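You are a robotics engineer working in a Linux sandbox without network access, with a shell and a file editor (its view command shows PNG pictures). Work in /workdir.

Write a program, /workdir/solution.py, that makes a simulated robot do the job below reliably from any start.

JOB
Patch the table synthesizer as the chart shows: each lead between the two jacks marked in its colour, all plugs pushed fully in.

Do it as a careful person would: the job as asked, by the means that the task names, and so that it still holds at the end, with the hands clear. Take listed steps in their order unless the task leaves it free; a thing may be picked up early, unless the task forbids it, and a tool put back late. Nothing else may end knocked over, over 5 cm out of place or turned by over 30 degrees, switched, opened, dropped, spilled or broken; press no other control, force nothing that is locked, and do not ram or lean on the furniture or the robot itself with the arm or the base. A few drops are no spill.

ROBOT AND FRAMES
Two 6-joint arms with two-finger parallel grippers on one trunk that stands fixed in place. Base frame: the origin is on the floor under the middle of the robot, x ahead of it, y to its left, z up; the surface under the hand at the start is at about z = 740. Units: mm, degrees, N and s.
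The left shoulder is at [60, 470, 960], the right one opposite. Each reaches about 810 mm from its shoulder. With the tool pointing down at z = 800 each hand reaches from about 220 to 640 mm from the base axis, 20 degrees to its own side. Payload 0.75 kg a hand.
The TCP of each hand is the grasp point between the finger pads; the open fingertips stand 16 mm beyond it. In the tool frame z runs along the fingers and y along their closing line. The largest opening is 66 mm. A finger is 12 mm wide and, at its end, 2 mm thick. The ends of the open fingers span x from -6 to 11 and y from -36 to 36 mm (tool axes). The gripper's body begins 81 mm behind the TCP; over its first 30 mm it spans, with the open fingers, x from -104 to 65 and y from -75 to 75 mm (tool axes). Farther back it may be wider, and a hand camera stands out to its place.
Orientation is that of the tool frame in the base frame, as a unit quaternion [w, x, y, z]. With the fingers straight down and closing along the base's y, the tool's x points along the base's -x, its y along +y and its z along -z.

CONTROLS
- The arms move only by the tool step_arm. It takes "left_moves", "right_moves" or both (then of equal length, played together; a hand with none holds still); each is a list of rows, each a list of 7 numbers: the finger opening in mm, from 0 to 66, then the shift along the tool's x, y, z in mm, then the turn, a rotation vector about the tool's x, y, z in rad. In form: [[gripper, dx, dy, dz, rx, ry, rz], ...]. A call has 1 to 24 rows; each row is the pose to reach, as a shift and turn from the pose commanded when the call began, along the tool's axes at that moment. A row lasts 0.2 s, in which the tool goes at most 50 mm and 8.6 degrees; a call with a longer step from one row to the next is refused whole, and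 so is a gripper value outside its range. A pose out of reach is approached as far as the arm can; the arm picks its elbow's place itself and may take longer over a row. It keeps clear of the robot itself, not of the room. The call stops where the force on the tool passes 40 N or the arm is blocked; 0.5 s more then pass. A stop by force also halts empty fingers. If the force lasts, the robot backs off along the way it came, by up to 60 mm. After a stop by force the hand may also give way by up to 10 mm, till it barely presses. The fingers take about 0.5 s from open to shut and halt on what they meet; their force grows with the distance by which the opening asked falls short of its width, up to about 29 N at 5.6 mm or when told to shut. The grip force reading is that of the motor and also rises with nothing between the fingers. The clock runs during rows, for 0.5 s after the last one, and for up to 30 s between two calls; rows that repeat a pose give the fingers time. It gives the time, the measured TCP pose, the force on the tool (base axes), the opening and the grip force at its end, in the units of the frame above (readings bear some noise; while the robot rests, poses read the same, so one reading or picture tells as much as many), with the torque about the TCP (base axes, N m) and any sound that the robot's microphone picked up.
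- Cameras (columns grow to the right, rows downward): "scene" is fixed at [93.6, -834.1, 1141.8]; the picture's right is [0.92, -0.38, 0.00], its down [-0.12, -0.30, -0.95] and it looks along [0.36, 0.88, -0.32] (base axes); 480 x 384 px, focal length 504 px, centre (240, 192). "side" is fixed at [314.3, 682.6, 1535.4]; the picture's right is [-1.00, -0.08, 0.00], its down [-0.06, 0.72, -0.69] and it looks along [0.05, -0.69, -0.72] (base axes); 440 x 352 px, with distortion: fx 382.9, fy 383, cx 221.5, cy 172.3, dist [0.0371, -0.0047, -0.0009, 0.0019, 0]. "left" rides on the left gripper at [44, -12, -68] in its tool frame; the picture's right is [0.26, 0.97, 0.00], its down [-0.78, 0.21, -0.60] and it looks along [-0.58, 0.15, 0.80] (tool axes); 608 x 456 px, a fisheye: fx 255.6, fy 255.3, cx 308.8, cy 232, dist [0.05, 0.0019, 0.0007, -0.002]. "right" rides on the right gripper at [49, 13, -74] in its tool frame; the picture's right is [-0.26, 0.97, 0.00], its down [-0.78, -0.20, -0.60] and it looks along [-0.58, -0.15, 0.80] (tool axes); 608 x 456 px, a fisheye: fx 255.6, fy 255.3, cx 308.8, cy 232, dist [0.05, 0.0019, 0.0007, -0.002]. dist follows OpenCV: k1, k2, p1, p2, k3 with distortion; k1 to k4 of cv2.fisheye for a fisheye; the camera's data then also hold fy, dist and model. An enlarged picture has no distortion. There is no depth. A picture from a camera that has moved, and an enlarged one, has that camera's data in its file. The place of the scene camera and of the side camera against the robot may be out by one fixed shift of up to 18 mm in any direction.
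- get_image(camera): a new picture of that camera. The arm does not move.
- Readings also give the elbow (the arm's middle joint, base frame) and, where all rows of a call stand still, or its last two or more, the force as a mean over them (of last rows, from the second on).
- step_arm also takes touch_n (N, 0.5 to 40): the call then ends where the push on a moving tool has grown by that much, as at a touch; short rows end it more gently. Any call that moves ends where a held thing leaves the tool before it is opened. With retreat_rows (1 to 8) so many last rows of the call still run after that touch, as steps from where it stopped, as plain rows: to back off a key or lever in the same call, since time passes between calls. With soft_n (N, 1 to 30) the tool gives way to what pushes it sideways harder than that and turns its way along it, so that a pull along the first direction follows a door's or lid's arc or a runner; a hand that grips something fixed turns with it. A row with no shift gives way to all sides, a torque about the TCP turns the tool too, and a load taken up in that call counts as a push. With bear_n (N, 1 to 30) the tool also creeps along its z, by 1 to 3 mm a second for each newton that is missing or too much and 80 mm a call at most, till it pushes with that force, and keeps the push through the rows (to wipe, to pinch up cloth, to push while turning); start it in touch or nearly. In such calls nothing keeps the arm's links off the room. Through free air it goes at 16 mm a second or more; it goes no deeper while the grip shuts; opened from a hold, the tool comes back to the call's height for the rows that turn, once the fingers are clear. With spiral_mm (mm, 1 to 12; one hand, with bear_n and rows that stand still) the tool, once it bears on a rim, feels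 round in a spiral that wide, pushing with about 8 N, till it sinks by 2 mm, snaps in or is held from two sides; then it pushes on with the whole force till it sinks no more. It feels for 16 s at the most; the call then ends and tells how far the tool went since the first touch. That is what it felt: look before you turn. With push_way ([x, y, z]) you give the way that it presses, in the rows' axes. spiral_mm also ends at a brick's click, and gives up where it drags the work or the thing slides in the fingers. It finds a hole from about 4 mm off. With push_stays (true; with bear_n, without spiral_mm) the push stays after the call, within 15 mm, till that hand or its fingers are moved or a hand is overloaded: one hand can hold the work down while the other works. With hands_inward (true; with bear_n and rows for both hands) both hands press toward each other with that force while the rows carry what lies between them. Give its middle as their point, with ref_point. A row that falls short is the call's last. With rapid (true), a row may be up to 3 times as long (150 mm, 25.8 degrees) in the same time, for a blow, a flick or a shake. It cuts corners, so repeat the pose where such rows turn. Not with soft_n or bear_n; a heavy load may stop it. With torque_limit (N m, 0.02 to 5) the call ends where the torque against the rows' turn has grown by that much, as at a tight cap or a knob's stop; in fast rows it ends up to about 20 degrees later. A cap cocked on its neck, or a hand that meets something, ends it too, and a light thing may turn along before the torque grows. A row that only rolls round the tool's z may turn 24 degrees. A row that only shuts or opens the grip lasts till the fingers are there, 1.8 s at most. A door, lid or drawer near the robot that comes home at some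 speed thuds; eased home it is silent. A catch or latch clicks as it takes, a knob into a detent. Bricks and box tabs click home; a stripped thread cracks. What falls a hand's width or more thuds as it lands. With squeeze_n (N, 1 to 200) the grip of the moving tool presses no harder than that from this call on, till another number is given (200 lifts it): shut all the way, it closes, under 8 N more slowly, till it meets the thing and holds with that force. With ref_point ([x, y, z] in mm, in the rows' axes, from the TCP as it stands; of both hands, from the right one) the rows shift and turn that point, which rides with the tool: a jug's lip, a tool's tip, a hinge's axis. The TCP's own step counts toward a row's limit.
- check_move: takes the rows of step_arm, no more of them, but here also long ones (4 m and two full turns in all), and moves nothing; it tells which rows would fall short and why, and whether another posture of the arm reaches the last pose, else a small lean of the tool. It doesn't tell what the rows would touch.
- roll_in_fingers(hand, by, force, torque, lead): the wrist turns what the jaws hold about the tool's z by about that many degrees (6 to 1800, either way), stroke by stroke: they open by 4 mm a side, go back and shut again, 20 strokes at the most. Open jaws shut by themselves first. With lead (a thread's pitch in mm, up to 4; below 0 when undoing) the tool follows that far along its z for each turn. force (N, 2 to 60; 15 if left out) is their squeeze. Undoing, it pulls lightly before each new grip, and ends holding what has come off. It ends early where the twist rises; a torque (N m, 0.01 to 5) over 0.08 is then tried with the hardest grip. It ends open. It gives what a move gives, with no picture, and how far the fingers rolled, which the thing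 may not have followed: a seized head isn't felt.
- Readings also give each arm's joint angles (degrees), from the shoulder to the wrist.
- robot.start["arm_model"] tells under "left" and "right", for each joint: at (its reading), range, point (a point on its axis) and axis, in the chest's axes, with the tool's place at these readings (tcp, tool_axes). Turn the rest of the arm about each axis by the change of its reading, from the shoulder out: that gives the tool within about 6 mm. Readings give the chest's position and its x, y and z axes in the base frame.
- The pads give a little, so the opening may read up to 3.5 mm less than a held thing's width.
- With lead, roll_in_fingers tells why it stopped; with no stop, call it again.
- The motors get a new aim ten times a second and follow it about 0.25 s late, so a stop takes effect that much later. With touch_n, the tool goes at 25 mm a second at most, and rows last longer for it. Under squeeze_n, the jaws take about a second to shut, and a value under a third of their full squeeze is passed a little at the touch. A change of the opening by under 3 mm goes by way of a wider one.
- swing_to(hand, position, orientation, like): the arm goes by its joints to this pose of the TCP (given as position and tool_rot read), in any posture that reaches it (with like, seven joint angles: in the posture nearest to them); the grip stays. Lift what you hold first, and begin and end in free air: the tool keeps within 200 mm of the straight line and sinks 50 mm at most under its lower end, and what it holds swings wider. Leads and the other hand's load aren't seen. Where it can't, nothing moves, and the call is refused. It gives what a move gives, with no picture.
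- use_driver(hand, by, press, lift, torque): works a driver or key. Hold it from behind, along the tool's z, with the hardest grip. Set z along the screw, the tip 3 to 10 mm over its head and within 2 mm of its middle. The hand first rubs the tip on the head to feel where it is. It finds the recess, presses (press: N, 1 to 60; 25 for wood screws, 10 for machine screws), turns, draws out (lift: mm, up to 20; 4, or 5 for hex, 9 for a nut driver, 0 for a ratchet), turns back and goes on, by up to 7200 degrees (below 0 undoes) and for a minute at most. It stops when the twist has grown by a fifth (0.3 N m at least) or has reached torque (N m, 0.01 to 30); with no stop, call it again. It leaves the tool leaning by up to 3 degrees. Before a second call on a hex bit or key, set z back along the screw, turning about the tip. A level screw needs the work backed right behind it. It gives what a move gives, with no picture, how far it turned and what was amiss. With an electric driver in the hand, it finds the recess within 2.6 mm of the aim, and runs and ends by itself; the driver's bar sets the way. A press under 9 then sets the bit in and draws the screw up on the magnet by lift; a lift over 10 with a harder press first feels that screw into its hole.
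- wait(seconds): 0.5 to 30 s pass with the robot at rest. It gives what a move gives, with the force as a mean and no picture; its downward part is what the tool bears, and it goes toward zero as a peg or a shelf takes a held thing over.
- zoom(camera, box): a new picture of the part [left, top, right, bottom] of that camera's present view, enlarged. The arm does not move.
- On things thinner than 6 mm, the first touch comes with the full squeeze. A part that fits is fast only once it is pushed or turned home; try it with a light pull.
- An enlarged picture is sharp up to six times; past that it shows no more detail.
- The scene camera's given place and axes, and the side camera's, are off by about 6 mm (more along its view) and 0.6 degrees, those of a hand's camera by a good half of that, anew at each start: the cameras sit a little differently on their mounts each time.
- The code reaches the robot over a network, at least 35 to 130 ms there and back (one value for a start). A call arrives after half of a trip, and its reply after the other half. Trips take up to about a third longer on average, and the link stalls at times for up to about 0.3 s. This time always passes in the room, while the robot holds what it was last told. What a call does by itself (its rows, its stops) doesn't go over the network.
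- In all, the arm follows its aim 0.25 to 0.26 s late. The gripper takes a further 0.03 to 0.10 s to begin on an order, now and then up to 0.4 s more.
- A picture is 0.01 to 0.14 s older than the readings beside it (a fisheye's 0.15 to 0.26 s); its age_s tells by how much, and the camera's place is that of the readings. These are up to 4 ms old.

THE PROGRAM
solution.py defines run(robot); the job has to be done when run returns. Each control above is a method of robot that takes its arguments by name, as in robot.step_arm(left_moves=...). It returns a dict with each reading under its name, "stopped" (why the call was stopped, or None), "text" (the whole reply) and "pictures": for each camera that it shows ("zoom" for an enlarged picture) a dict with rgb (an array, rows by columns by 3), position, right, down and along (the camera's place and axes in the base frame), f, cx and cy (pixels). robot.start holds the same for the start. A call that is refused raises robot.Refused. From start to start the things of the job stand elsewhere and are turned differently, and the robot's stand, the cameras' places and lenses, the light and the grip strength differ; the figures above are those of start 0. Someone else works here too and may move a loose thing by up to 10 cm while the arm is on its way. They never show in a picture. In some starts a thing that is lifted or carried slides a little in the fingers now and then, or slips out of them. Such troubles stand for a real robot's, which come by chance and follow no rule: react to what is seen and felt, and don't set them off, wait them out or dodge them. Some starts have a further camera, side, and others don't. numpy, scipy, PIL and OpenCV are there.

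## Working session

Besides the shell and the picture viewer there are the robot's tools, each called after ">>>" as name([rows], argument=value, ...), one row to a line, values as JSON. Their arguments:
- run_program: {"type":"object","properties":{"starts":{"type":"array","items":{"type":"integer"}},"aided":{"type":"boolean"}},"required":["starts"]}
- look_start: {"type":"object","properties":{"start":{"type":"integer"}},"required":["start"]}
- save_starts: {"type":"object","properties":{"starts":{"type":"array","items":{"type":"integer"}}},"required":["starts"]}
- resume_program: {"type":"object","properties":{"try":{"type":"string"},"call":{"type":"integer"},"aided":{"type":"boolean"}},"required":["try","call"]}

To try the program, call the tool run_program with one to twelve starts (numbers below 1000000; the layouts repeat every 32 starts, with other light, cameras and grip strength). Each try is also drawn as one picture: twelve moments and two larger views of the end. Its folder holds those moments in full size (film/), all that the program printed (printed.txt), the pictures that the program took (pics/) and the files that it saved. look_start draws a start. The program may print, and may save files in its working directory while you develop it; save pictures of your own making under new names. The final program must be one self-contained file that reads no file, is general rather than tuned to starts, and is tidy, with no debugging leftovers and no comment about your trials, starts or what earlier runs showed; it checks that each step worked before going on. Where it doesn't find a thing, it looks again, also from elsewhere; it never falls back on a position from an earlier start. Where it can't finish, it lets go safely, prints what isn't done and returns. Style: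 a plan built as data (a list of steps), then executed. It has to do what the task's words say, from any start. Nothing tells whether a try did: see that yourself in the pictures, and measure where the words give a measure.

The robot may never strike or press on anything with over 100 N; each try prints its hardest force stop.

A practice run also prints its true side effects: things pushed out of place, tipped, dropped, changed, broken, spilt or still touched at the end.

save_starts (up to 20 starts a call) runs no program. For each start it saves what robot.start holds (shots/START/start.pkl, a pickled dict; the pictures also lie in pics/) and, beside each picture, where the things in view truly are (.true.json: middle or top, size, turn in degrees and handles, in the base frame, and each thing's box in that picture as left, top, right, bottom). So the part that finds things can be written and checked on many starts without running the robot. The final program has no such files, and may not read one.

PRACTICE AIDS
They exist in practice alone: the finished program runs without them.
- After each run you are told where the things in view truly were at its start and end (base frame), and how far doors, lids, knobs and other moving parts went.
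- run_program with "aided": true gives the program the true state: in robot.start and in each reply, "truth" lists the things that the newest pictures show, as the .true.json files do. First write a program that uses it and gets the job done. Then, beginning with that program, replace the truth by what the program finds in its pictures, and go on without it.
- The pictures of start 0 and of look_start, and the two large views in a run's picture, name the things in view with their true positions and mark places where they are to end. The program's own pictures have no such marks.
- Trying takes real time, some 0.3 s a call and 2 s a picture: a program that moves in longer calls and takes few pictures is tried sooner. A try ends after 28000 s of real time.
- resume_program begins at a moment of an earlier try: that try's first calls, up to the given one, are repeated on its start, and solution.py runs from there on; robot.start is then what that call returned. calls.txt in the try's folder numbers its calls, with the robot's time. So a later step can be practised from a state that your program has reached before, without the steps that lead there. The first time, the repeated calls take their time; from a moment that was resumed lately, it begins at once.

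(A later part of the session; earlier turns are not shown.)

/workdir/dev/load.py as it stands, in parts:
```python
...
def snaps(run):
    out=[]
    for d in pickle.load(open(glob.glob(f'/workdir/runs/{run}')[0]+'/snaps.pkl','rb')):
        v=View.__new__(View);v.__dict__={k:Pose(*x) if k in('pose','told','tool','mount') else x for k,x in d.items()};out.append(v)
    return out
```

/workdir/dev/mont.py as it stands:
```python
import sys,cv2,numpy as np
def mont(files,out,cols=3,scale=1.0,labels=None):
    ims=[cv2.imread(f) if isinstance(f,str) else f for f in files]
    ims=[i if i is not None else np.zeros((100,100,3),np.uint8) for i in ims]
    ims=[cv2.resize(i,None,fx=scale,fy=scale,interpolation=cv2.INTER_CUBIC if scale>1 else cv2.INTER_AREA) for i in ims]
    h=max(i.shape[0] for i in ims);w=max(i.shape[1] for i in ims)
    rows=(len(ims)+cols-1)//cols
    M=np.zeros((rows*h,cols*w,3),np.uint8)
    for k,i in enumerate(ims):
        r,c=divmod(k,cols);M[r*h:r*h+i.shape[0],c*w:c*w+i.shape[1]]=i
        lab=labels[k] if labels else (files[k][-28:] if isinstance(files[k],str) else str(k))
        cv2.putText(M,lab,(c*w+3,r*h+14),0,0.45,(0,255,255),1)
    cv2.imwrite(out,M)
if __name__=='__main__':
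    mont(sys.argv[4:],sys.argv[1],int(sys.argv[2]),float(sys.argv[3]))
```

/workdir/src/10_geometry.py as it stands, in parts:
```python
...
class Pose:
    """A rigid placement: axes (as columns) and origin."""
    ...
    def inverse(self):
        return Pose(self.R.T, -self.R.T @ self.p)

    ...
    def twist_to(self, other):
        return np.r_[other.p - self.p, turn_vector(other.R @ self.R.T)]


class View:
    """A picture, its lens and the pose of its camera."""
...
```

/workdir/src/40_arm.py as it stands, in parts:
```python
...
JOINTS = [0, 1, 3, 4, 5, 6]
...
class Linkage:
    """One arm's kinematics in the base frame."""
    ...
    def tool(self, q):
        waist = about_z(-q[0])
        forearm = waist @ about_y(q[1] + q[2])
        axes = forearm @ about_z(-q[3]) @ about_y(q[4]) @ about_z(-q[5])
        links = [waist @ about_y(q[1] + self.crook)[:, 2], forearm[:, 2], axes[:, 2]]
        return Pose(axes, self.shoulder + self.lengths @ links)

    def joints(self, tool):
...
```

```bash
cd /workdir && cat src/40* src/50*
```

```text
# ---------------------------------------------------------------- the arms

JOINTS = [0, 1, 3, 4, 5, 6]


def about_y(angle):
    c, s = np.cos(angle), np.sin(angle)
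    return np.array([[c, 0, s], [0, 1, 0], [-s, 0, c]])


def about_z(angle):
    c, s = np.cos(angle), np.sin(angle)
    return np.array([[c, -s, 0], [s, c, 0], [0, 0, 1]])


class Linkage:
    """One arm's kinematics in the base frame."""

    def __init__(self, model, chest):
        points = np.array(model["point"])
        upper = points[3] - points[1]
        self.shoulder = np.round(chest) + points[1]
        self.lengths = norm(np.array([upper, points[5] - points[3], model["tcp"] - points[5]]))
        ahead = np.cross(model["axis"][1], UP)
        self.crook = np.arctan2(upper @ ahead, upper[2]) - np.radians(model["at"][1])
        self.limits = np.radians(model["range"])[JOINTS]

    def tool(self, q):
        waist = about_z(-q[0])
        forearm = waist @ about_y(q[1] + q[2])
        axes = forearm @ about_z(-q[3]) @ about_y(q[4]) @ about_z(-q[5])
        links = [waist @ about_y(q[1] + self.crook)[:, 2], forearm[:, 2], axes[:, 2]]
        return Pose(axes, self.shoulder + self.lengths @ links)

    def joints(self, tool):
        upper, fore, hand = self.lengths
        wrist = tool.p - hand * tool.R[:, 2] - self.shoulder
        bend = np.arccos(np.clip((wrist @ wrist - upper ** 2 - fore ** 2) / (2 * upper * fore), -1, 1))
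        lean = np.arctan2(np.hypot(*wrist[:2]), wrist[2]) - np.arctan2(fore * np.sin(bend), upper + fore * np.cos(bend))
        waist = np.arctan2(wrist[1], wrist[0])
        m = (about_z(waist) @ about_y(lean + bend)).T @ tool.R
        return np.array([-waist, lean - self.crook, bend + self.crook, -np.arctan2(m[1, 2], m[0, 2]),
                         np.arccos(np.clip(m[2, 2], -1, 1)), -np.arctan2(m[2, 1], -m[2, 0])])


class Calibration:
    """A Kalman filter over the panel's pose and each arm's joint offsets and camera mount."""

    ARM_SPREAD = np.repeat([0.04, 6, 0.008], [6, 3, 3])

    def __init__(self):
        self.state = np.zeros(28)
        self.spread = np.r_[60, 60, 2, 0.2, self.ARM_SPREAD, self.ARM_SPREAD]
        self.covariance = np.diag(self.spread ** 2)

    @staticmethod
    def panel(state):
        return Pose(about_z(state[3]), state[:3])

    def expect(self, measure, noise):
        """The slopes and the covariance of something that depends on the state."""
        slopes = slopes_of(measure, self.state, self.spread * 1e-3)
        covariance = slopes @ self.covariance @ slopes.T
        return slopes, covariance + np.diag(np.square(noise) + 0.005 * np.diag(covariance))

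    def learn(self, slopes, before, change, after):
        """Takes in that the thing expected turned out changed by so much, with this covariance."""
        gain = self.covariance @ slopes.T @ np.linalg.inv(before)
        self.state = self.state + gain @ change
        self.covariance = self.covariance - gain @ (before - after) @ gain.T


# The angle by which each joint rests behind its aim after it has turned forward, and backward.
LAG_FORWARD = np.radians([0.2, 0.95, 0.45, 0.5, 0.35, 0.2])
LAG_BACKWARD = -np.radians([0.2, 1.35, 0.45, 0.5, 0.35, 0.2])


def tool_axes(facing, lean=0.0, sway=0.0):
    """Fingers down and the camera looking toward `facing`; a lean points the fingers that way too."""
    axes = about_z(np.radians(facing)) @ turn([np.radians(sway), 0, 0]) @ about_y(-np.radians(lean))
    return axes * [-1, 1, -1]


def placed(axes, point, on_tool=GRIP):
    """The tool's pose that brings a point of the tool to a point of the room."""
    return Pose(axes, point - axes @ on_tool)


class Hand:
    """One arm with its gripper and camera. Poses are true ones, in the panel's frame."""

    def __init__(self, robot, name, calibration):
        self.robot, self.name, self.calibration = robot, name, calibration
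        self.side = 1 if name == "left" else -1
        first = 4 if name == "left" else 16
        self.offsets, self.mount_error = slice(first, first + 6), slice(first + 6, first + 12)
        self.linkage = Linkage(robot.start["arm_model"][name], robot.start["chest position"])
        self.note(robot.start)
        self.aim, self.opening, self.lag = self.reading, 66.0, np.zeros(6)
        self.lens = View(robot.start["pictures"][name])
        self.told_mount = self.reading.inverse() @ self.lens.told

    def note(self, reply):
        self.reply = reply
        axes = Rotation.from_quat(np.roll(reply[self.name + "_tool_rot"], -1)).as_matrix()
        self.reading = Pose(axes, reply[self.name + "_position"])
        self.angles = self.linkage.joints(self.reading)
        self.gap = reply[self.name + "_finger_gap"]

    def tool_at(self, angles, state):
        return Calibration.panel(state).inverse() @ self.linkage.tool(angles + state[self.offsets])

    def mount_at(self, state):
        return self.told_mount.nudged(state[self.mount_error])

    @property
    def pose(self):
        return self.tool_at(self.angles, self.calibration.state)

    @property
    def mount(self):
        return self.mount_at(self.calibration.state)

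    def angles_for(self, pose):
        state = self.calibration.state
        return self.linkage.joints(Calibration.panel(state) @ pose) - state[self.offsets]

    def ease(self, pose):
        """By how many degrees the arm stays clear of its limits and of awkward postures at this pose."""
        q = self.angles_for(pose)
        low, high = self.linkage.limits.T
        return np.degrees(min(*(q - low), *(high - q), q[2] - 0.42, q[4] - 0.25, 1.6 - abs(q[3])))

    def way_through(self, goals, pace):
        """Joint angles along straight lines through the goals, one set for each row."""
        way, here = [], self.angles
        for goal in goals:
            there = self.angles_for(goal)
            start, end = self.linkage.tool(here).p, self.linkage.tool(there).p
            turns = [self.linkage.tool(q).R for q in np.linspace(here, there, 5)]
            swing = sum(norm(turn_vector(a.T @ b)) for a, b in zip(turns, turns[1:]))
            count = int(max(norm(end - start) / pace, swing / 0.135)) + 1
            for part in np.arange(1, count) / count:
                axes = self.linkage.tool(here + (there - here) * part).R
                way.append(self.linkage.joints(Pose(axes, start + (end - start) * part)))
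            way.append(there)
            here = there
        return way

    def move(self, *goals, opening=None, pace=42, rest=0, **options):
        """Goes through the goals, aiming each joint ahead by its lag. Tells whether it got there unhindered."""
        self.opening = self.opening if opening is None else opening
        aims, last = [self.aim], self.angles
        for angles in self.way_through(goals, pace):
            moving = np.abs(angles - last) > 3e-4
            self.lag = np.where(moving, np.where(angles > last, LAG_FORWARD, LAG_BACKWARD), self.lag)
            last = np.where(moving, angles, last)
            previous = aims[-1]
            twist = previous.twist_to(self.linkage.tool(angles + self.lag))
            count = int(max(norm(twist[:3]) / 49, norm(twist[3:]) / 0.148)) + 1
            aims += [previous.nudged(twist * (i + 1) / count) for i in range(count)]
        return self.play(aims[1:] + aims[-1:] * rest or aims, options)

    def play(self, aims, options):
        while aims:
            steps = [self.aim.inverse() @ aim for aim in aims[:20]]
            rows = [[float(v) for v in (self.opening, *step.p, *turn_vector(step.R))] for step in steps]
            self.note(self.robot.step_arm(**{self.name + "_moves": rows}, **options))
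            self.aim, aims = aims[len(rows) - 1], aims[len(rows):]
            if self.reply["stopped"]:
                self.aim, self.lag = self.reading, np.zeros(6)
                return False
        return True

    def picture(self, around=None, size=180):
        """A picture from the hand's camera, enlarged round a point if one is given."""
        self.lens.pose = self.pose @ self.mount
        if around is None:
            return View(self.robot.get_image(camera=self.name)["pictures"][self.name], self.lens.pose)
        limit = np.array(self.lens.rgb.shape[1::-1]) - size
        corner = np.clip(self.lens.project(around) - np.divide(size, 2), 0, limit)
        box = [int(v) for v in (*corner, *(corner + size))]
        return View(self.robot.zoom(camera=self.name, box=box)["pictures"]["zoom"], self.lens.pose)

    def take_bearings(self, view):
        """Corrects the view's pose and the calibration by the jacks in it. Tells whether it could."""
        guess = view.pose
        slopes, before = self.calibration.expect(
            lambda state: guess.twist_to(self.tool_at(self.angles, state) @ self.mount_at(state)),
            np.repeat([0.8, 0.003], 3))
        after = locate_camera(view, before)
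        if after is not None:
            self.calibration.learn(slopes, before, guess.twist_to(view.pose), after)
        return after is not None

    def find_fingertips(self):
        """Learns where the camera sits from the fingertips' outline. Tells whether it saw them well."""
        view, mount = self.picture(self.pose(GRIP), 220), self.mount
        view.pose = mount
        grey = cv2.cvtColor(view.rgb, cv2.COLOR_RGB2GRAY).astype(np.float32)
        field = -np.minimum(cv2.GaussianBlur(grey, (0, 0), 1), 130) / 100
        points = np.concatenate([np.linspace(*edge, 14)[1:-1] for edge in FINGER_EDGES]) + [0, self.gap / 2, 0]
        runs = np.repeat(FINGER_EDGES[:, 1] - FINGER_EDGES[:, 0], 12, 0)
        points, runs = np.r_[points, points * [1, -1, 1]], np.r_[runs, runs * [-1, 1, -1]]
        pairs = np.stack([points, points + unit(np.cross(points - mount.p, runs))], 1)
        shifts = np.mgrid[-8:9, -8:9, -20:21:2.5].reshape(3, -1).T @ mount.R.T
        beside = view.project(points[::2, None] + (pairs[::2, 1:] - pairs[::2, :1]) * [[-1], [1]] + shifts[:, None, None])
        best = shifts[np.argmax(np.mean(sample(field, beside.reshape(len(shifts), -1, 2)) * np.tile([1, -1], 36), 1))]
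        shift, _, held = fit_outline(lambda by: [view.project(pairs + by)], [field], best, 9 * np.eye(3), (2, 1, 1, 0.5))
        if held.mean() < 0.6:
            return False
        slopes, before = self.calibration.expect(lambda state: self.mount_at(state).inverse()(GRIP), np.full(3, 0.25))
        self.calibration.learn(slopes, before, shift @ mount.R, np.zeros((3, 3)))
        return True
```

```bash
cd /workdir && cat dev/mk.sh dev/dbg.py dev/e_common.py dev/e2.py dev/e3.py dev/load.py
```

```text
#!/bin/sh
cd /workdir; cat src/[0-8]*.py dev/dbg.py "$@" > solution.py && python3 -m py_compile solution.py

# ---------------- development helpers
import pickle, time, sys, traceback
np.set_printoptions(precision=2,suppress=True,linewidth=200)
SNAPS=[];LOG=open('log.txt','w');T0=time.time();STATE={'clock':0,'n':0}
def log(*a): print('[%d %.1f %d]'%(STATE['n'],STATE['clock'],time.time()-T0),*a,file=LOG,flush=True)
class Spy:
    def __init__(s,r): s._r=r;s.start=r.start;s.Refused=r.Refused;STATE['robot']=s
    def __getattr__(s,k):
        def f(**kw):
            r=getattr(s._r,k)(**kw);STATE['n']+=1;STATE['clock']=r.get('clock',STATE['clock'])
            if 'truth' in r: STATE['truth']=r['truth']
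            ex=[l for l in r['text'].split('\n') if not l.startswith(('clock','left_','right_','chest','left joints','right joints'))]
            if ex and k not in('zoom','get_image'): log('   TEXT',' | '.join(ex))
            return r
        return f
_move=Hand.move
def move(s,*g,**kw):
    ok=_move(s,*g,**kw);e=g[-1].twist_to(s.pose) if g else np.zeros(6)
    log(s.name[0],'move',s.pose(GRIP).round(1),'err',e[:3].round(1),np.degrees(e[3:]).round(1),'F',s.reply[s.name+'_wrist_force'],'gap',s.gap,s.reply[s.name+'_finger_force'],'lag',np.degrees(s.linkage.joints(s.aim)-s.angles),'ease %d'%s.ease(s.pose),kw or '')
    return ok
Hand.move=move
_pic=Hand.picture
def picture(s,*a,**kw):
    v=_pic(s,*a,**kw);v.n=STATE['n'];v.hand=s.name;v.gap=s.gap;v.tool=s.pose;v.mount=s.mount;v.tag=STATE.get('tag');v.by=sys._getframe(1).f_code.co_name;SNAPS.append(v);return v
Hand.picture=picture
_tb=Hand.take_bearings
def take_bearings(s,v):
    g=v.pose;ok=_tb(s,v);e=g.twist_to(v.pose)
    log(s.name[0],'bearings',ok,e[:3].round(1),np.degrees(e[3:]),ok and (len(v.free_jacks),round(v.misfit,1)));return ok
Hand.take_bearings=take_bearings
def watch(cal,X,size,cam='scene'):
    r=STATE['robot'];v=View(r.start['pictures'][cam]);X=cal.panel(cal.state)(X);u=v.project(X);h=size/2*v.focal[0]/norm(X-v.pose.p)
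    H,W=v.rgb.shape[:2]
    try: r.zoom(camera=cam,box=[int(x) for x in (max(0,u[0]-h*1.25),max(0,u[1]-h),min(W,u[0]+h*1.25),min(H,u[1]+h))])
    except r.Refused as e: log('refused',e)
def dump():
    def plain(x): return (x.R,x.p) if isinstance(x,Pose) else x
    pickle.dump([{k:plain(x) for k,x in v.__dict__.items() if k not in('hsv','fields')} for v in SNAPS],open('snaps.pkl','wb'))
def looking_at(hand,target,facing,lean,dist):
    axes=tool_axes(facing,lean)
    return placed(axes,np.array(target,float),hand.mount.p+dist*unit([-0.13,0,1]))
def setup(robot):
    cal=Calibration();cal.state[:3]=450,0,795
    L,R=Hand(robot,'left',cal),Hand(robot,'right',cal)
    def park(h): h.move(cal.panel(cal.state).inverse()@Pose(tool_axes(-30*h.side),[330,h.side*430,980]))
    park(R)
    return cal,L,R,park
def calib(h):
    s=h.side
    for t,f,l,d in (((0,0,0),-10*s,25,300),((0,20*s,0),0,20,260),((0,60*s,0),-60*s,5,200),((0,60*s,0),30*s,15,190)):
        h.move(looking_at(h,t,f,l,d),rest=1,opening=50);v=h.picture();h.take_bearings(v)
        if d==260: log('fingers',h.find_fingertips(),h.mount.p)
    log('panel',h.calibration.state[:4],h.mount.p)
def flat_plugs(v,colour,z=-49):
    f=likeness(balanced_hsv(v.rgb),colour);out=[]
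    for p in find_plugs(v,f,(z,z)):
        m=v.on_level(v.project(p.middle),z);a=v.on_level(v.project(p.at(10)),z)-m
        out.append(fit_plug([v],[f],Plug(m,a),[5,5,2,.2,.2,.03]))
    return sorted(out,key=lambda p:-p.support)
def pick(h,colour,p,theta,along=1):
    fac=np.degrees(np.arctan2(-p.axis[1],-p.axis[0]));A=tool_axes(fac,theta-90)
    for up in (50,18):
        h.move(placed(A,p.at(along)+UP*up),opening=34,rest=1)
        v=h.picture(p.middle,150);f=likeness(balanced_hsv(v.rgb),colour)
        c=[q for q in flat_plugs(v,colour) if norm(q.middle-p.middle)<20]
        p=fit_plug([v],[f],c[0] if c else p,[5,5,2,.2,.2,.03]);log('plug',p.middle,p.axis,p.support)
    p.middle[2]=max(p.middle[2],-49.5)
    h.move(placed(A,p.at(along)),opening=24,pace=10)
    h.move(opening=0)
    h.move(h.pose.shifted(UP*90))
    h.picture(h.pose(GRIP),170)
def slant(p): return np.degrees(np.arctan2(p.axis[0],p.axis[2]))
def held(h,th,d=12):
    v=h.picture(h.pose(GRIP+[4,0,0]),170);p=find_held_plug(v,h.mount,th,d);log('held',p.middle,'th %.1f'%slant(p),'tip',p.at(PIN),'%.2f'%p.support,'tip in room',h.pose(p.at(PIN)),h.pose.R@p.axis);return p
def upright(p,facing):
    A=tool_axes(facing,slant(p));return turn(np.cross(A@p.axis,-UP))@A
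def pivot(h,W,cal):
    A=tool_axes(0,20)
    h.move(placed(A,W+[-13,0,30]),rest=1);v=h.picture();h.take_bearings(v)
    h.move(placed(A,W+[-12,0,8]),squeeze_n=4,rest=2)
    h.move(*[placed(A,W+d) for d in ((-12,0,-3),(-10,0,-12),(-9,0,-20))],pace=5)
    h.move(placed(A,W+[-6,0,-21]),pace=2);watch(cal,W,110);held(h,42)
    h.move(placed(A,W+[-16,0,-15]),pace=6)
    h.move(squeeze_n=200,rest=1)
    h.move(placed(A,W+[-16,0,50]))
def sync(h):
    r=h.robot.swing_to(hand=h.name,position=h.reply[h.name+'_position'],orientation=h.reply[h.name+'_tool_rot']);h.note(r)
def which(robot):
    return [s for s in range(32) if pickle.load(open(f'/workdir/shots/{s}/start.pkl','rb'))['left_position']==robot.start['left_position']]
def run(robot):
    try: experiment(Spy(robot))
    except Exception: log(traceback.format_exc());print('EXC')
    dump()
XS={0: [340.8, 96.9, 1000.7], 1: [364.2, 288.6, 1057.2], 2: [279.4, 77.2, 1051.8], 3: [283.1, 65.6, 1047.7], 4: [342.2, 91.4, 1028.2], 5: [335.4, 112.6, 999.5], 6: [270.2, 106.4, 1066.0], 7: [365.1, 204.3, 1004.5], 8: [359.9, 213.2, 1030.1], 9: [379.7, 175.3, 1004.5], 10: [382.4, 296.1, 1004.6], 11: [325.1, 140.6, 1004.4], 12: [351.3, 44.6, 1025.6], 13: [368.2, 246.9, 1061.1], 14: [343.9, 85.4, 999.7], 15: [332.7, 122.4, 1009.2], 16: [357.7, 273.0, 1023.5], 17: [341.5, 241.8, 1077.7], 18: [337.5, 107.7, 1044.2], 19: [332.0, 123.0, 1045.8], 20: [353.7, 3.6, 972.7], 21: [282.1, 70.2, 1054.6], 22: [267.9, 111.6, 1062.6], 23: [336.4, 111.7, 1014.9], 24: [343.3, 84.9, 1029.4], 25: [332.5, 122.4, 1035.0], 26: [329.5, 129.3, 1013.5], 27: [353.1, 29.5, 1003.7], 28: [351.5, 45.1, 1029.4], 29: [352.9, 26.9, 972.3], 30: [344.1, 82.4, 1001.4], 31: [341.9, 93.0, 995.1]}
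def which(robot): return min(XS,key=lambda s:norm(np.subtract(XS[s],robot.start['left_position'])))
def experiment(robot):
    k=which(robot)
    cal,L,R,park=setup(robot);h=L;sync(L);calib(h)
    h.move(looking_at(h,(-50,290,-55),90,0,280),opening=66,rest=1);v=h.picture()
    colour='blue';STATE['tag']=colour
    ps=flat_plugs(v,colour);log([(p.middle,p.axis,p.support) for p in ps])
    p=ps[0]
    pick(h,colour,p,90,-2)
    W=np.array([-71,100,0.]);pivot(h,W,cal)
    J=JACKS[11]
    h.move(placed(tool_axes(0,40),J+[0,0,45]),rest=1);h.take_bearings(h.picture());p=held(h,40)
    A=upright(p,0);tip=p.at(PIN)
    off={14:[0,0,0],2:[0,0,0],29:[0,1.8,0],19:[1.2,0,0]}[k]
    h.move(placed(A,J+off+[0,0,8],tip),rest=1);h.take_bearings(h.picture());held(h,40)
    h.move(placed(A,J+off+[0,0,5],tip),rest=1)
    h.move(placed(A,J+off+[0,0,2],tip),rest=1);held(h,40);watch(cal,J,80)
    if k in(14,19):
        for z in (-1,-4,-7,-10,-13,-15,-17):
            if not h.move(placed(A,J+off+[0,0,z],tip),rest=2): break
            log('tip',h.pose(tip)-J,h.reply.get('left_mean force'))
    else:
        h.play([h.aim]*4,dict(bear_n=15,spiral_mm=3,push_way=[float(x) for x in p.axis]));log('tip',h.pose(tip)-J,h.reply['left_wrist_force'])
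    h.take_bearings(h.picture());held(h,40);watch(cal,J,80)
    if k==19:
        for z in range(-15,0,1):
            h.move(placed(A,J+[0,0,z],tip),rest=2);log('tip',h.pose(tip)-J,h.reply.get('left_mean force'))
        return
    h.move(opening=22,rest=1);held(h,40)
    h.move(h.pose.shifted(h.pose.R@[10,0,-50]),rest=1);h.take_bearings(h.picture());h.picture(J,150);watch(cal,J,80)
    h.move(looking_at(h,(-30,80,0),0,10,300),rest=1,opening=66);h.take_bearings(h.picture());watch(cal,J,400)
def experiment(robot):
    cal=Calibration();cal.state[:3]=450,0,795
    H=Hand(robot,'left',cal),Hand(robot,'right',cal);rng=np.random.default_rng(which(robot));D=[]
    def both(goals,pace=42,rest=1):
        rows={}
        for h,g in zip(H,goals):
            got=[];h.play=lambda aims,o:got.extend(aims);_move(h,g,pace=pace,rest=rest);rows[h]=got
        n=max(map(len,rows.values()));kw={}
        for h in H:
            a=rows[h]+rows[h][-1:]*(n-len(rows[h]));st=[h.aim.inverse()@x for x in a]
            kw[h.name+'_moves']=[[float(v) for v in (66,*s.p,*turn_vector(s.R))] for s in st];h.aim=a[-1];rows[h]=a
        r=robot.step_arm(**kw)
        for h in H:
            q0=h.angles;h.note(r);D.append((h.name,q0,np.array([h.linkage.joints(a) for a in rows[h]]),h.angles,(h.aim.R,h.aim.p),r[h.name+'_wrist_force'],r['stopped']))
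    for P,f,l in (((-50,130,90),-20,40),((-120,280,30),90,0),((60,200,80),0,40),((130,260,40),70,0)):
        base=[placed(tool_axes(f*h.side,l),np.array(P)*[1,h.side,1]) for h in H]
        both(base)
        for i in range(30):
            if i%6==5: both([h.pose for h in H]);continue
            sc=[25,6,2,3,1][i%6]
            both([b.shifted(rng.uniform(-1,1,3)*sc) for b in base],pace=rng.choice([42,6]))
    pickle.dump((D,robot.start['arm_model']),open('lag.pkl','wb'))
import glob,sys,pickle,json,time,os
sys.path.insert(0,'/workdir/dev')
from mont import mont
for _f in sorted(glob.glob('/workdir/src/[0-8]*.py')): exec(compile(open(_f).read(),_f,'exec'))
np.set_printoptions(precision=2,suppress=True,linewidth=200)
def snaps(run):
    out=[]
    for d in pickle.load(open(glob.glob(f'/workdir/runs/{run}')[0]+'/snaps.pkl','rb')):
        v=View.__new__(View);v.__dict__={k:Pose(*x) if k in('pose','told','tool','mount') else x for k,x in d.items()};out.append(v)
    return out
```

```bash
cd /workdir && cat > dev/lagfit.py <<'E'
from load import *
from scipy.optimize import least_squares
for st in (14,2,29):
    D,model=pickle.load(open(f'/workdir/runs/011_start{st}/lag.pkl','rb'))
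    for name in ('left','right'):
        d=[x for x in D if x[0]==name]
        print(st,name,len(d),sum(bool(x[6]) for x in d))
        for b in range(4):
            dd=d[b*31+1:(b+1)*31]
            lag=np.degrees([x[2][-1]-x[3] for x in dd]);mv=np.degrees([x[3]-x[1] for x in dd])
            out=[]
            for j in range(6):
                f=lag[mv[:,j]>0.1,j];bk=lag[mv[:,j]<-0.1,j]
                out.append('%5.2f(%.2f) %5.2f(%.2f)'%(f.mean(),f.std(),bk.mean(),bk.std()))
            print('  ',' | '.join(out))
E
cd dev && python3 lagfit.py 2>&1 | grep -v Warn
```

```text
14 left 124 0
    0.05(0.14) -0.23(0.17) |  0.90(0.23) -1.22(0.22) |  0.36(0.22) -0.48(0.24) |  0.12(0.38)  0.36(0.64) |  0.15(0.16) -0.36(0.19) | -0.66(0.72) -0.19(0.39)
    0.19(0.13) -0.06(0.13) |  0.93(0.17) -1.04(0.13) |  0.32(0.15) -0.36(0.18) | -0.31(0.25) -0.57(0.19) |  0.18(0.16) -0.14(0.23) |  0.36(0.27)  0.32(0.25)
    0.11(0.10) -0.12(0.09) |  0.82(0.09) -1.52(0.09) |  0.26(0.18) -0.46(0.19) | -0.34(0.37) -0.50(0.42) |  0.29(0.25) -0.09(0.20) |  0.03(0.43)  0.14(0.47)
    0.11(0.08) -0.13(0.10) |  0.46(0.40) -1.94(0.41) |  0.29(0.53) -0.16(0.77) | -0.82(0.13) -0.72(0.07) |  0.04(0.29) -0.15(0.58) |  0.17(0.12)  0.02(0.14)
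14 right 124 0
    0.20(0.14) -0.08(0.13) |  0.65(0.14) -1.30(0.17) |  0.19(0.13) -0.40(0.16) |  0.17(0.63) -0.24(0.42) |  0.05(0.12) -0.37(0.21) |  0.16(0.52)  0.14(0.64)
    0.06(0.16) -0.13(0.18) |  0.77(0.13) -1.00(0.19) |  0.39(0.36) -0.30(0.16) |  0.34(0.12)  0.06(0.20) |  0.03(0.25) -0.35(0.36) | -0.05(0.24) -0.13(0.31)
    0.10(0.09) -0.08(0.12) |  0.65(0.26) -1.60(0.18) |  0.54(0.22) -0.32(0.28) |  0.74(0.45)  0.28(0.34) |  0.11(0.21) -0.26(0.36) | -0.23(0.39) -0.56(0.50)
    0.05(0.07) -0.25(0.10) | -0.24(0.74) -2.11(0.38) |  0.60(0.50)  0.21(0.40) |  0.47(0.11)  0.37(0.10) | -0.29(0.40) -0.51(0.37) |  0.03(0.16) -0.27(0.23)
2 left 124 0
    0.06(0.13) -0.19(0.17) |  0.69(0.13) -1.31(0.15) |  0.37(0.15) -0.36(0.18) | -0.28(0.49) -0.39(0.43) |  0.19(0.23) -0.19(0.23) |  0.01(0.52) -0.04(0.56)
    0.11(0.13) -0.17(0.14) |  0.80(0.18) -0.91(0.16) |  0.29(0.20) -0.41(0.18) | -0.78(0.11) -0.73(0.11) |  0.35(0.24) -0.20(0.33) |  0.59(0.29)  0.40(0.25)
    0.20(0.13) -0.07(0.12) |  0.63(0.17) -1.50(0.22) |  0.42(0.23) -0.20(0.25) | -0.89(0.27) -1.12(0.40) |  0.30(0.14) -0.02(0.20) |  0.62(0.43)  0.41(0.33)
    0.12(0.06) -0.11(0.11) |  0.32(0.33) -2.34(0.42) |  0.70(0.64) -0.32(0.61) | -0.74(0.16) -0.86(0.13) |  0.03(0.40) -0.50(0.33) |  0.27(0.12)  0.16(0.26)
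2 right 124 0
    0.03(0.11) -0.14(0.14) |  0.67(0.22) -1.29(0.17) |  0.47(0.15) -0.30(0.18) | -0.05(0.37) -0.29(0.57) | -0.18(0.23) -0.35(0.19) |  0.03(0.61)  0.09(0.41)
    0.06(0.13) -0.23(0.14) |  0.69(0.21) -0.84(0.17) |  0.32(0.24) -0.36(0.19) |  0.23(0.10) -0.13(0.20) |  0.17(0.16) -0.04(0.19) | -0.02(0.14) -0.14(0.22)
    0.07(0.15) -0.15(0.18) |  0.74(0.15) -1.30(0.16) |  0.19(0.20) -0.50(0.25) | -0.00(0.52)  0.14(0.36) |  0.06(0.24) -0.14(0.19) |  0.08(0.48)  0.11(0.57)
    0.04(0.09) -0.13(0.08) |  0.10(0.62) -2.08(0.34) |  0.64(0.62)  0.21(0.50) |  0.47(0.12)  0.27(0.18) | -0.44(0.37) -0.44(0.39) |  0.10(0.10) -0.17(0.21)
29 left 124 0
    0.19(0.08) -0.07(0.11) |  1.07(0.11) -0.85(0.16) |  0.41(0.22) -0.54(0.20) | -0.37(0.59) -0.23(0.42) |  0.10(0.16) -0.23(0.18) |  0.02(0.58)  0.23(0.41)
    0.35(0.11)  0.01(0.10) |  1.02(0.15) -0.72(0.12) |  0.33(0.12) -0.56(0.20) | -0.95(0.13) -0.83(0.18) |  0.29(0.24)  0.05(0.23) |  0.87(0.20)  0.86(0.23)
    0.22(0.12) -0.04(0.11) |  0.90(0.14) -1.14(0.15) |  0.26(0.16) -0.54(0.22) | -0.86(0.38) -0.82(0.38) |  0.35(0.15)  0.05(0.22) |  0.45(0.44)  0.54(0.41)
    0.31(0.10) -0.04(0.19) |  0.58(0.24) -2.03(0.30) |  0.58(0.38) -0.41(0.50) | -0.88(0.03) -0.98(0.19) |  0.14(0.35) -0.25(0.24) |  0.35(0.16) -0.03(0.21)
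29 right 124 0
    0.26(0.11) -0.06(0.08) |  0.48(0.15) -1.39(0.16) |  0.25(0.16) -0.54(0.18) | -0.66(0.36) -1.04(0.53) | -0.26(0.22) -0.60(0.17) |  0.71(0.60)  0.43(0.36)
    0.17(0.11) -0.08(0.15) |  0.59(0.13) -1.10(0.11) |  0.37(0.16) -0.28(0.11) | -0.54(0.22) -0.58(0.20) |  0.06(0.23) -0.21(0.23) |  0.50(0.23)  0.32(0.23)
    0.08(0.07) -0.07(0.12) |  0.43(0.13) -1.58(0.13) |  0.26(0.15) -0.40(0.18) | -0.28(0.39) -0.53(0.29) | -0.08(0.17) -0.39(0.16) |  0.21(0.32)  0.14(0.41)
    0.14(0.08) -0.10(0.13) | -0.56(1.01) -2.19(0.21) |  0.74(0.34)  0.40(0.48) |  0.02(0.09) -0.24(0.12) | -0.33(0.30) -0.58(0.21) |  0.16(0.18) -0.09(0.24)
```

```bash
cd /workdir && cat > dev/lagfit2.py <<'E'
from load import *
st=int(sys.argv[1]);name=sys.argv[2];b=int(sys.argv[3])
D,model=pickle.load(open(f'/workdir/runs/011_start{st}/lag.pkl','rb'))
L=Linkage(model[name],[0,0,960])
d=[x for x in D if x[0]==name]
for i in range(b*31+1,(b+1)*31):
    x=d[i];p=d[i-1]
    print('%2d n%2d'%((i-1-b*31)%6,len(x[2])),'daim',np.degrees(x[2][-1]-p[2][-1]),'dq',np.degrees(x[3]-x[1]),'lag',np.degrees(x[2][-1]-x[3]),x[5])
E
cd dev && python3 lagfit2.py 14 left 0; python3 lagfit2.py 2 right 2
```

```text
 0 n 2 daim [-1.4   3.48 -5.18  6.29  1.78 -6.88] dq [-1.48  1.29 -4.07  6.29  0.93 -6.92] lag [-0.13  1.25 -0.99  0.19  0.33 -0.32] [-2.0, 3.3, 0.4]
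 1 n 5 daim [ 1.51 -3.31  4.69 -5.69 -1.77  6.41] dq [ 1.37 -1.07  3.56 -5.26 -1.05  6.16] lag [ 0.01 -0.99  0.14 -0.25 -0.39 -0.07] [3.5, -3.2, -0.9]
 2 n 3 daim [ 0.21  2.26 -0.62 -0.44 -0.01  0.64] dq [ 0.24  0.09  0.01 -1.32 -0.2   1.31] lag [-0.02  1.18 -0.49  0.64 -0.2  -0.75] [-0.4, 1.0, 2.3]
 3 n 2 daim [-0.51 -2.77  1.56  0.72 -0.18 -0.16] dq [-0.3  -0.43  0.61  1.12  0.02 -0.69] lag [-0.23 -1.16  0.46  0.23 -0.4  -0.21] [2.7, -3.8, -1.6]
 4 n 2 daim [ 0.61  2.57 -1.08 -1.21  0.78  0.78] dq [ 0.34  0.2   0.01 -1.47  0.34  1.01] lag [ 0.04  1.21 -0.63  0.49  0.04 -0.44] [-2.0, 3.4, 0.5]
 5 n 2 daim [ 0.16 -0.26  0.18 -0.99  0.31  0.64] dq [ 0.01  0.01 -0.19  0.52  0.33 -0.6 ] lag [ 0.19  0.94 -0.26 -1.02  0.02  0.8 ] [-1.7, 3.5, -0.2]
 0 n 6 daim [-4.28  0.01  2.89 -1.29 -4.44 -1.16] dq [-3.75  0.02  2.3  -2.8  -3.71  0.39] lag [-0.34  0.93  0.33  0.48 -0.71 -0.75] [-0.3, -0.8, 1.4]
 1 n 7 daim [ 4.09  1.48 -4.22  3.19  4.07  0.21] dq [ 3.6   1.55 -3.58  3.36  3.25 -0.15] lag [ 0.14  0.85 -0.31  0.3   0.12 -0.39] [-2.0, 3.9, 0.3]
 2 n 2 daim [-0.54 -3.58  1.79  0.67 -0.56 -0.85] dq [-0.1  -1.06  0.72  0.59  0.03 -0.68] lag [-0.3  -1.67  0.77  0.39 -0.47 -0.55] [2.8, -4.2, -2.3]
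 3 n 2 daim [ 1.04  2.7   0.19 -2.15  0.06  2.14] dq [ 0.86  0.61  0.12 -1.87 -0.06  1.77] lag [-0.12  0.42  0.84  0.11 -0.35 -0.19] [0.6, -0.4, 1.3]
 4 n 3 daim [-0.85 -2.61 -0.18  1.93  0.01 -1.75] dq [-0.71 -0.44  0.02  1.85 -0.08 -1.35] lag [-0.25 -1.76  0.63  0.19 -0.26 -0.59] [1.8, -2.9, -2.1]
 5 n 2 daim [ 0.05  0.41 -0.18  0.31 -0.09  0.39] dq [-0.05 -0.05  0.22 -0.52 -0.31  0.66] lag [-0.15 -1.3   0.23  1.02 -0.04 -0.86] [3.0, -3.4, -1.8]
 0 n 7 daim [-1.16  3.84 -7.32  6.98  3.1  -9.36] dq [-1.    1.66 -6.68  7.96  3.03 -9.85] lag [-0.31  0.89 -0.41  0.04  0.03 -0.36] [-1.6, 3.2, -0.9]
 1 n 7 daim [ 2.6  -4.89  7.14 -7.06 -1.72  8.74] dq [ 2.22 -2.75  6.41 -7.15 -1.44  8.63] lag [ 0.08 -1.25  0.33  0.13 -0.25 -0.25] [2.7, -4.5, -1.4]
 2 n 2 daim [-1.57  3.24  0.36 -1.7  -1.51  1.09] dq [-1.33  0.98  0.6  -2.19 -1.56  1.44] lag [-0.16  1.    0.08  0.62 -0.2  -0.6 ] [-0.9, -0.1, 1.6]
 3 n 2 daim [-0.32 -2.85 -0.86  1.94  0.8  -1.66] dq [-0.44 -0.68 -0.23  2.38  0.26 -2.13] lag [-0.03 -1.17 -0.55  0.18  0.35 -0.13] [0.2, -0.5, -2.8]
 4 n 2 daim [ 0.72  2.54  0.1  -1.65  0.    1.35] dq [ 0.44  0.51 -0.18 -1.71  0.21  1.38] lag [ 0.25  0.85 -0.28  0.24  0.14 -0.17] [-1.9, 1.9, 0.3]
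 5 n 2 daim [-0.05  0.1  -0.17 -0.74  0.21  0.37] dq [-0.01  0.12 -0.11 -0.01 -0.01 -0.  ] lag [ 0.21  0.83 -0.34 -0.49  0.36  0.2 ] [-1.3, 3.4, 0.5]
 0 n 7 daim [ 4.17  2.34  2.44 -6.34  0.38 10.56] dq [ 4.29  2.26  1.74 -6.65  0.77 10.48] lag [ 0.1   0.91  0.37 -0.18 -0.03  0.28] [0.5, 0.0, 0.8]
 1 n 7 daim [ -5.39  -3.79  -2.7    7.48  -2.14 -11.27] dq [ -5.06  -1.69  -2.03   7.39  -1.77 -10.6 ] lag [-0.23 -1.19 -0.3  -0.09 -0.4  -0.39] [0.3, -1.9, -3.0]
 2 n 2 daim [ 1.4  -0.89 -0.18  1.45  1.96 -0.91] dq [ 1.33 -0.92 -0.04  0.97  1.62 -0.63] lag [-0.16 -1.16 -0.44  0.39 -0.05 -0.68] [1.6, -0.7, -3.3]
 3 n 2 daim [-0.59  2.76 -0.54  0.19 -0.77 -0.34] dq [-0.1   0.48 -0.25 -0.4  -0.24  0.61] lag [-0.64  1.12 -0.74  0.97 -0.58 -1.62] [-1.8, 1.7, 1.2]
 4 n 3 daim [ 0.15 -2.81  1.83 -1.72 -0.16  0.91] dq [-0.12 -0.57  0.86 -0.48 -0.38 -0.61] lag [-0.37 -1.12  0.22 -0.27 -0.36 -0.1 ] [2.5, -3.9, -1.9]
 5 n 2 daim [ 0.17 -0.23  0.23 -0.23  0.01 -0.1 ] dq [ 0.02 -0.35  0.38 -0.32  0.01  0.04] lag [-0.22 -1.    0.07 -0.18 -0.36 -0.24] [2.5, -4.0, -1.2]
 0 n 2 daim [ 4.21  6.3  -1.97 -5.31  1.61  9.59] dq [ 4.06  4.74 -0.96 -7.53  0.71 11.82] lag [-0.07  0.56 -0.93  2.05  0.54 -2.46] [-2.0, 4.1, 1.5]
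 1 n 8 daim [-4.36 -6.81  2.78  6.05 -1.79 -8.93] dq [ -4.32  -4.95   1.5    7.48  -0.96 -10.87] lag [-0.11 -1.29  0.35  0.61 -0.29 -0.52] [1.7, -4.3, -1.8]
 2 n 2 daim [ 0.5   3.05 -1.7   0.05  0.79  0.02] dq [ 0.35  0.88 -0.96  0.06  0.34  0.04] lag [ 0.05  0.88 -0.39  0.6   0.17 -0.53] [-1.2, 3.0, 0.5]
 3 n 2 daim [-0.89 -2.26  1.15 -1.35 -1.18  0.04] dq [-0.88 -0.15  0.3  -0.24 -0.44 -0.86] lag [ 0.03 -1.23  0.46 -0.51 -0.57  0.37] [1.7, -3.9, -3.7]
 4 n 2 daim [ 0.81 -0.16 -1.35  1.87  1.32 -0.68] dq [ 0.52 -0.34 -0.48  1.4   0.65 -0.59] lag [ 0.33 -1.04 -0.41 -0.03  0.09  0.28] [1.4, 0.5, -2.7]
 5 n 2 daim [-0.13 -0.31 -0.04  0.53  0.26 -0.48] dq [ 0.09 -0.25 -0.12  0.3   0.21 -0.2 ] lag [ 0.11 -1.1  -0.33  0.2   0.14 -0.  ] [1.2, -1.1, -2.3]
 0 n 2 daim [-1.45  1.89 -5.06 -4.32  3.43  3.29] dq [-1.19  1.85 -4.8  -3.87  2.75  3.28] lag [-0.03  0.8  -0.9   0.    0.28  0.35] [-3.9, -3.7, -0.1]
 1 n 2 daim [ 1.78 -5.21  7.05  4.32 -3.68 -3.47] dq [ 1.6  -3.1   5.96  3.81 -3.34 -2.89] lag [ 0.15 -1.31  0.19  0.51 -0.06 -0.23] [3.7, 2.9, -1.7]
 2 n 2 daim [-0.44  3.26 -1.92 -1.07  0.77  0.45] dq [-0.48  1.18 -0.78  0.34  0.67 -1.1 ] lag [ 0.19  0.76 -0.96 -0.89  0.04  1.32] [-2.5, -3.0, 0.8]
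 3 n 2 daim [ 0.09 -2.53  0.26  0.11 -0.53 -0.34] dq [-0.04 -0.36 -0.19 -0.54 -0.12  0.61] lag [ 0.32 -1.41 -0.51 -0.24 -0.37  0.37] [-0.6, 0.8, -2.9]
 4 n 2 daim [ 0.07  2.68 -0.38  0.99 -0.04  0.06] dq [ 0.03  0.59 -0.27  1.29 -0.22 -0.44] lag [ 0.36  0.68 -0.62 -0.54 -0.2   0.87] [-2.8, -1.3, 0.6]
 5 n 2 daim [-0.16  0.27  0.17  1.04 -0.15 -0.67] dq [-0.    0.17 -0.11  0.03 -0.18  0.01] lag [ 0.2   0.78 -0.34  0.47 -0.17  0.19] [-2.3, -1.6, 1.4]
 0 n 5 daim [-3.22 -3.43 -0.18 -2.45  3.3  -1.29] dq [-2.77 -1.15 -0.36 -2.53  3.35 -0.78] lag [-0.24 -1.51 -0.16  0.54 -0.22 -0.31] [0.7, 0.0, -3.5]
 1 n 5 daim [ 3.21  4.43 -1.57  1.07 -2.83  2.26] dq [ 2.77  2.26 -1.28  1.97 -2.73  1.33] lag [ 0.2   0.66 -0.45 -0.36 -0.32  0.61] [-1.3, -0.5, 0.3]
 2 n 2 daim [ 0.03 -3.47  1.9  -1.21  0.79  0.27] dq [ 0.23 -1.59  1.39 -1.13  0.31  0.57] lag [ 0.01 -1.22  0.06 -0.44  0.15  0.32] [4.1, 3.8, -1.4]
 3 n 3 daim [-0.27  2.68 -0.55  1.87 -1.25 -1.34] dq [-0.06  0.35 -0.02  1.37 -0.98 -1.1 ] lag [-0.2   1.11 -0.46  0.05 -0.12  0.09] [-0.9, -1.3, 1.3]
 4 n 2 daim [-0.12 -2.86  1.3  -1.16  0.87  0.51] dq [-0.3  -0.77  0.81 -1.28  0.9   0.57] lag [-0.03 -0.98  0.03  0.17 -0.15  0.03] [2.3, 1.2, -1.9]
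 5 n 2 daim [-0.17 -0.37  0.42 -0.67  0.5   0.17] dq [-0.25 -0.32  0.51 -0.1   0.34 -0.22] lag [ 0.05 -1.03 -0.06 -0.4   0.01  0.42] [3.2, 3.5, -2.4]
 0 n 6 daim [-3.03  3.9  -2.38  2.45  1.44 -3.74] dq [-2.73  2.23 -1.91  2.06  1.25 -3.16] lag [-0.25  0.64 -0.53 -0.01  0.2  -0.16] [-2.3, -3.0, 0.7]
 1 n 6 daim [ 3.79 -3.3   0.01 -2.81 -2.22  4.93] dq [ 3.59 -1.45 -0.12 -3.   -2.09  4.89] lag [-0.05 -1.21 -0.4   0.18  0.07 -0.12] [2.1, 1.8, -3.1]
 2 n 3 daim [-0.35 -0.12  2.06  2.25 -0.69 -1.85] dq [-0.19 -0.11  1.3   1.63 -0.31 -1.27] lag [-0.22 -1.23  0.36  0.8  -0.31 -0.69] [2.7, 2.7, -2.1]
 3 n 2 daim [-0.3   2.57 -1.7  -1.58  1.22  0.47] dq [-0.23  0.37 -0.79 -1.48  0.8   0.49] lag [-0.29  0.97 -0.54  0.7   0.12 -0.72] [-1.7, -2.8, 0.5]
 4 n 2 daim [ 0.61 -2.73  1.57  1.24 -0.98 -0.14] dq [ 0.26 -0.3   0.46  1.07 -0.3  -0.26] lag [ 0.06 -1.45  0.57  0.88 -0.56 -0.6 ] [3.3, 3.1, -2.6]
 5 n 2 daim [ 0.14  0.1  -0.12 -0.38  0.21  0.4 ] dq [ 0.45 -0.12  0.17 -0.35 -0.4   0.58] lag [-0.25 -1.23  0.28  0.85  0.05 -0.78] [2.3, 2.5, -1.2]
 0 n 2 daim [-3.69  2.89  0.41  2.13  1.88 -4.71] dq [-3.5   0.93  0.81  3.07  1.42 -5.53] lag [-0.45  0.73 -0.12 -0.09  0.5   0.04] [0.4, 0.5, 1.0]
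 1 n 2 daim [ 3.15  0.29 -1.97 -2.41 -1.97  4.02] dq [ 2.75  0.36 -1.45 -2.38 -1.56  4.03] lag [-0.05  0.66 -0.64 -0.12  0.09  0.03] [-3.0, -2.6, 0.6]
 2 n 3 daim [ 0.52 -3.5   1.89 -0.37  0.5   0.8 ] dq [ 0.47 -1.4   0.78 -0.75  0.43  1.01] lag [-0.   -1.44  0.48  0.26  0.16 -0.18] [4.5, 3.1, -1.8]
 3 n 2 daim [-0.74 -0.25  0.07  0.86  0.33 -0.47] dq [-0.38 -0.3   0.33  0.75  0.07 -0.36] lag [-0.36 -1.39  0.22  0.37  0.43 -0.28] [3.8, 2.1, -1.8]
 4 n 2 daim [ 0.12  2.79 -1.36 -0.98 -0.8   0.05] dq [-0.18  0.93 -1.14 -1.16  0.11  0.23] lag [-0.07  0.48  0.01  0.55 -0.48 -0.46] [-3.0, -2.8, 0.5]
 5 n 2 daim [-0.13  0.47 -0.46 -1.05  0.13  0.26] dq [-0.05  0.32 -0.12 -0.56 -0.23 -0.09] lag [-0.15  0.63 -0.33  0.06 -0.12 -0.11] [-2.9, -2.7, 1.2]
 0 n 2 daim [-1.28 -4.99  3.88  2.7   1.27 -2.02] dq [-1.35 -3.09  3.5   3.18  0.96 -2.82] lag [-0.08 -1.27  0.04 -0.43  0.19  0.69] [4.3, 2.5, -1.5]
 1 n 6 daim [ 1.44  5.17 -3.15 -0.44 -1.75  0.46] dq [ 1.12  3.3  -2.72 -0.9  -1.27  0.89] lag [ 0.25  0.61 -0.39  0.04 -0.29  0.26] [-2.9, -3.5, 1.2]
 2 n 2 daim [ 0.09 -3.17 -0.17 -1.29  1.29  1.59] dq [ 0.1  -1.04 -0.2  -1.03  1.01  1.22] lag [ 0.23 -1.52 -0.36 -0.23 -0.01  0.64] [0.0, -0.9, -1.9]
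 3 n 2 daim [ 0.43 -0.13  0.95  0.81 -0.92  0.52] dq [ 0.36 -0.3   0.42  0.89 -0.71  0.34] lag [ 0.3  -1.35  0.17 -0.31 -0.22  0.82] [4.0, 3.0, -0.9]
 4 n 2 daim [-0.02  2.78 -1.16 -0.73 -0.13 -0.33] dq [ 0.23  0.61 -0.14 -0.86 -0.43  0.06] lag [ 0.05  0.82 -0.84 -0.18  0.08  0.43] [-2.6, -2.4, 0.9]
 5 n 2 daim [ 0.15  0.13  0.39 -0.32 -0.43 -0.23] dq [ 0.22  0.14 -0.01  0.01 -0.5  -0.12] lag [-0.02  0.81 -0.44 -0.51  0.15  0.32] [-1.4, -0.6, 0.3]
```

```bash
cd /workdir && cat > dev/lagfit3.py <<'E'
from load import *
S=pickle.load(open('/workdir/runs/007_start4/snaps.pkl','rb'))[0]
st=pickle.load(open('/workdir/shots/4/start.pkl','rb'))
for tag,hand,pic,r,truth in S[:30]:
    L=Linkage(st['arm_model'][hand],st['chest position'])
    P=Pose(Rotation.from_quat(np.roll(r[hand+'_tool_rot'],-1)).as_matrix(),r[hand+'_position'])
    q=np.radians(r[hand+'_joint angles'])[JOINTS]
    T=L.tool(q);e=T.twist_to(P)
    v=View(pic);m=P.inverse()@v.told;m2=T.inverse()@v.told
    print(tag,hand[0],np.degrees(L.joints(P)-q),e[:3],np.degrees(e[3:]),m.p,m2.p)
E
cd dev && python3 lagfit3.py
```

```text
leads r [ -49.86   -0.03    0.08   -0.8    -0.11 -228.83] [ -0.18 382.36  -0.21] [  -4.13    0.03 -179.01] [ 47.97  13.13 -74.25] [-430.98   -9.06  -72.51]
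leadsz r [ -49.86   -0.03    0.08   -0.8    -0.11 -228.83] [ -0.18 382.36  -0.21] [  -4.13    0.03 -179.01] [ 47.97  13.13 -74.35] [-430.98   -9.06  -72.61]
panel l [ 0.05 -0.31  0.75 -0.11 -0.36  0.08] [-0.21  0.01 -0.68] [ 0.13 -0.02  0.07] [ 49.06 -13.1  -73.74] [ 49.28 -13.3  -73.01]
panelz l [ 0.05 -0.31  0.75 -0.11 -0.36  0.08] [-0.21  0.01 -0.68] [ 0.13 -0.02  0.07] [ 49.06 -13.1  -73.74] [ 49.28 -13.3  -73.01]
chart l [-0.04  0.04 -0.03  0.07 -0.01  0.05] [ 0.19  0.07 -0.36] [-0.07  0.06  0.09] [ 49.46 -12.85 -74.11] [ 49.47 -12.9  -73.77]
chartz l [-0.04  0.04 -0.03  0.07 -0.01  0.05] [ 0.19  0.07 -0.36] [-0.07  0.06  0.09] [ 49.46 -12.85 -74.11] [ 49.47 -12.9  -73.77]
leads l [-0.04 -0.03  0.02 -0.02 -0.05  0.07] [0.2  0.28 0.1 ] [-0.   -0.06  0.1 ] [ 48.92 -12.3  -73.23] [ 48.61 -12.5  -73.35]
leadsz l [-0.04 -0.03  0.02 -0.02 -0.05  0.07] [0.2  0.28 0.1 ] [-0.   -0.06  0.1 ] [ 48.92 -12.2  -73.23] [ 48.61 -12.4  -73.34]
panel r [ -88.44    0.22   -0.37    0.03    0.23 -109.7 ] [ -0.26 818.47  -0.34] [  0.58   0.02 -21.27] [ 48.48  12.2  -74.02] [-109.49  832.88  -77.87]
near r [-102.07    0.02    0.02   45.78   -0.05 -141.11] [ -0.09 813.52  -0.16] [ -3.37  -0.15 -21.09] [ 47.92  11.86 -73.73] [-88.28 839.5    9.21]
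fingers r [-102.07    0.02    0.02   45.78   -0.05 -141.11] [ -0.09 813.52  -0.16] [ -3.37  -0.15 -21.09] [ 47.92  11.86 -73.73] [-88.28 839.5    9.21]
```

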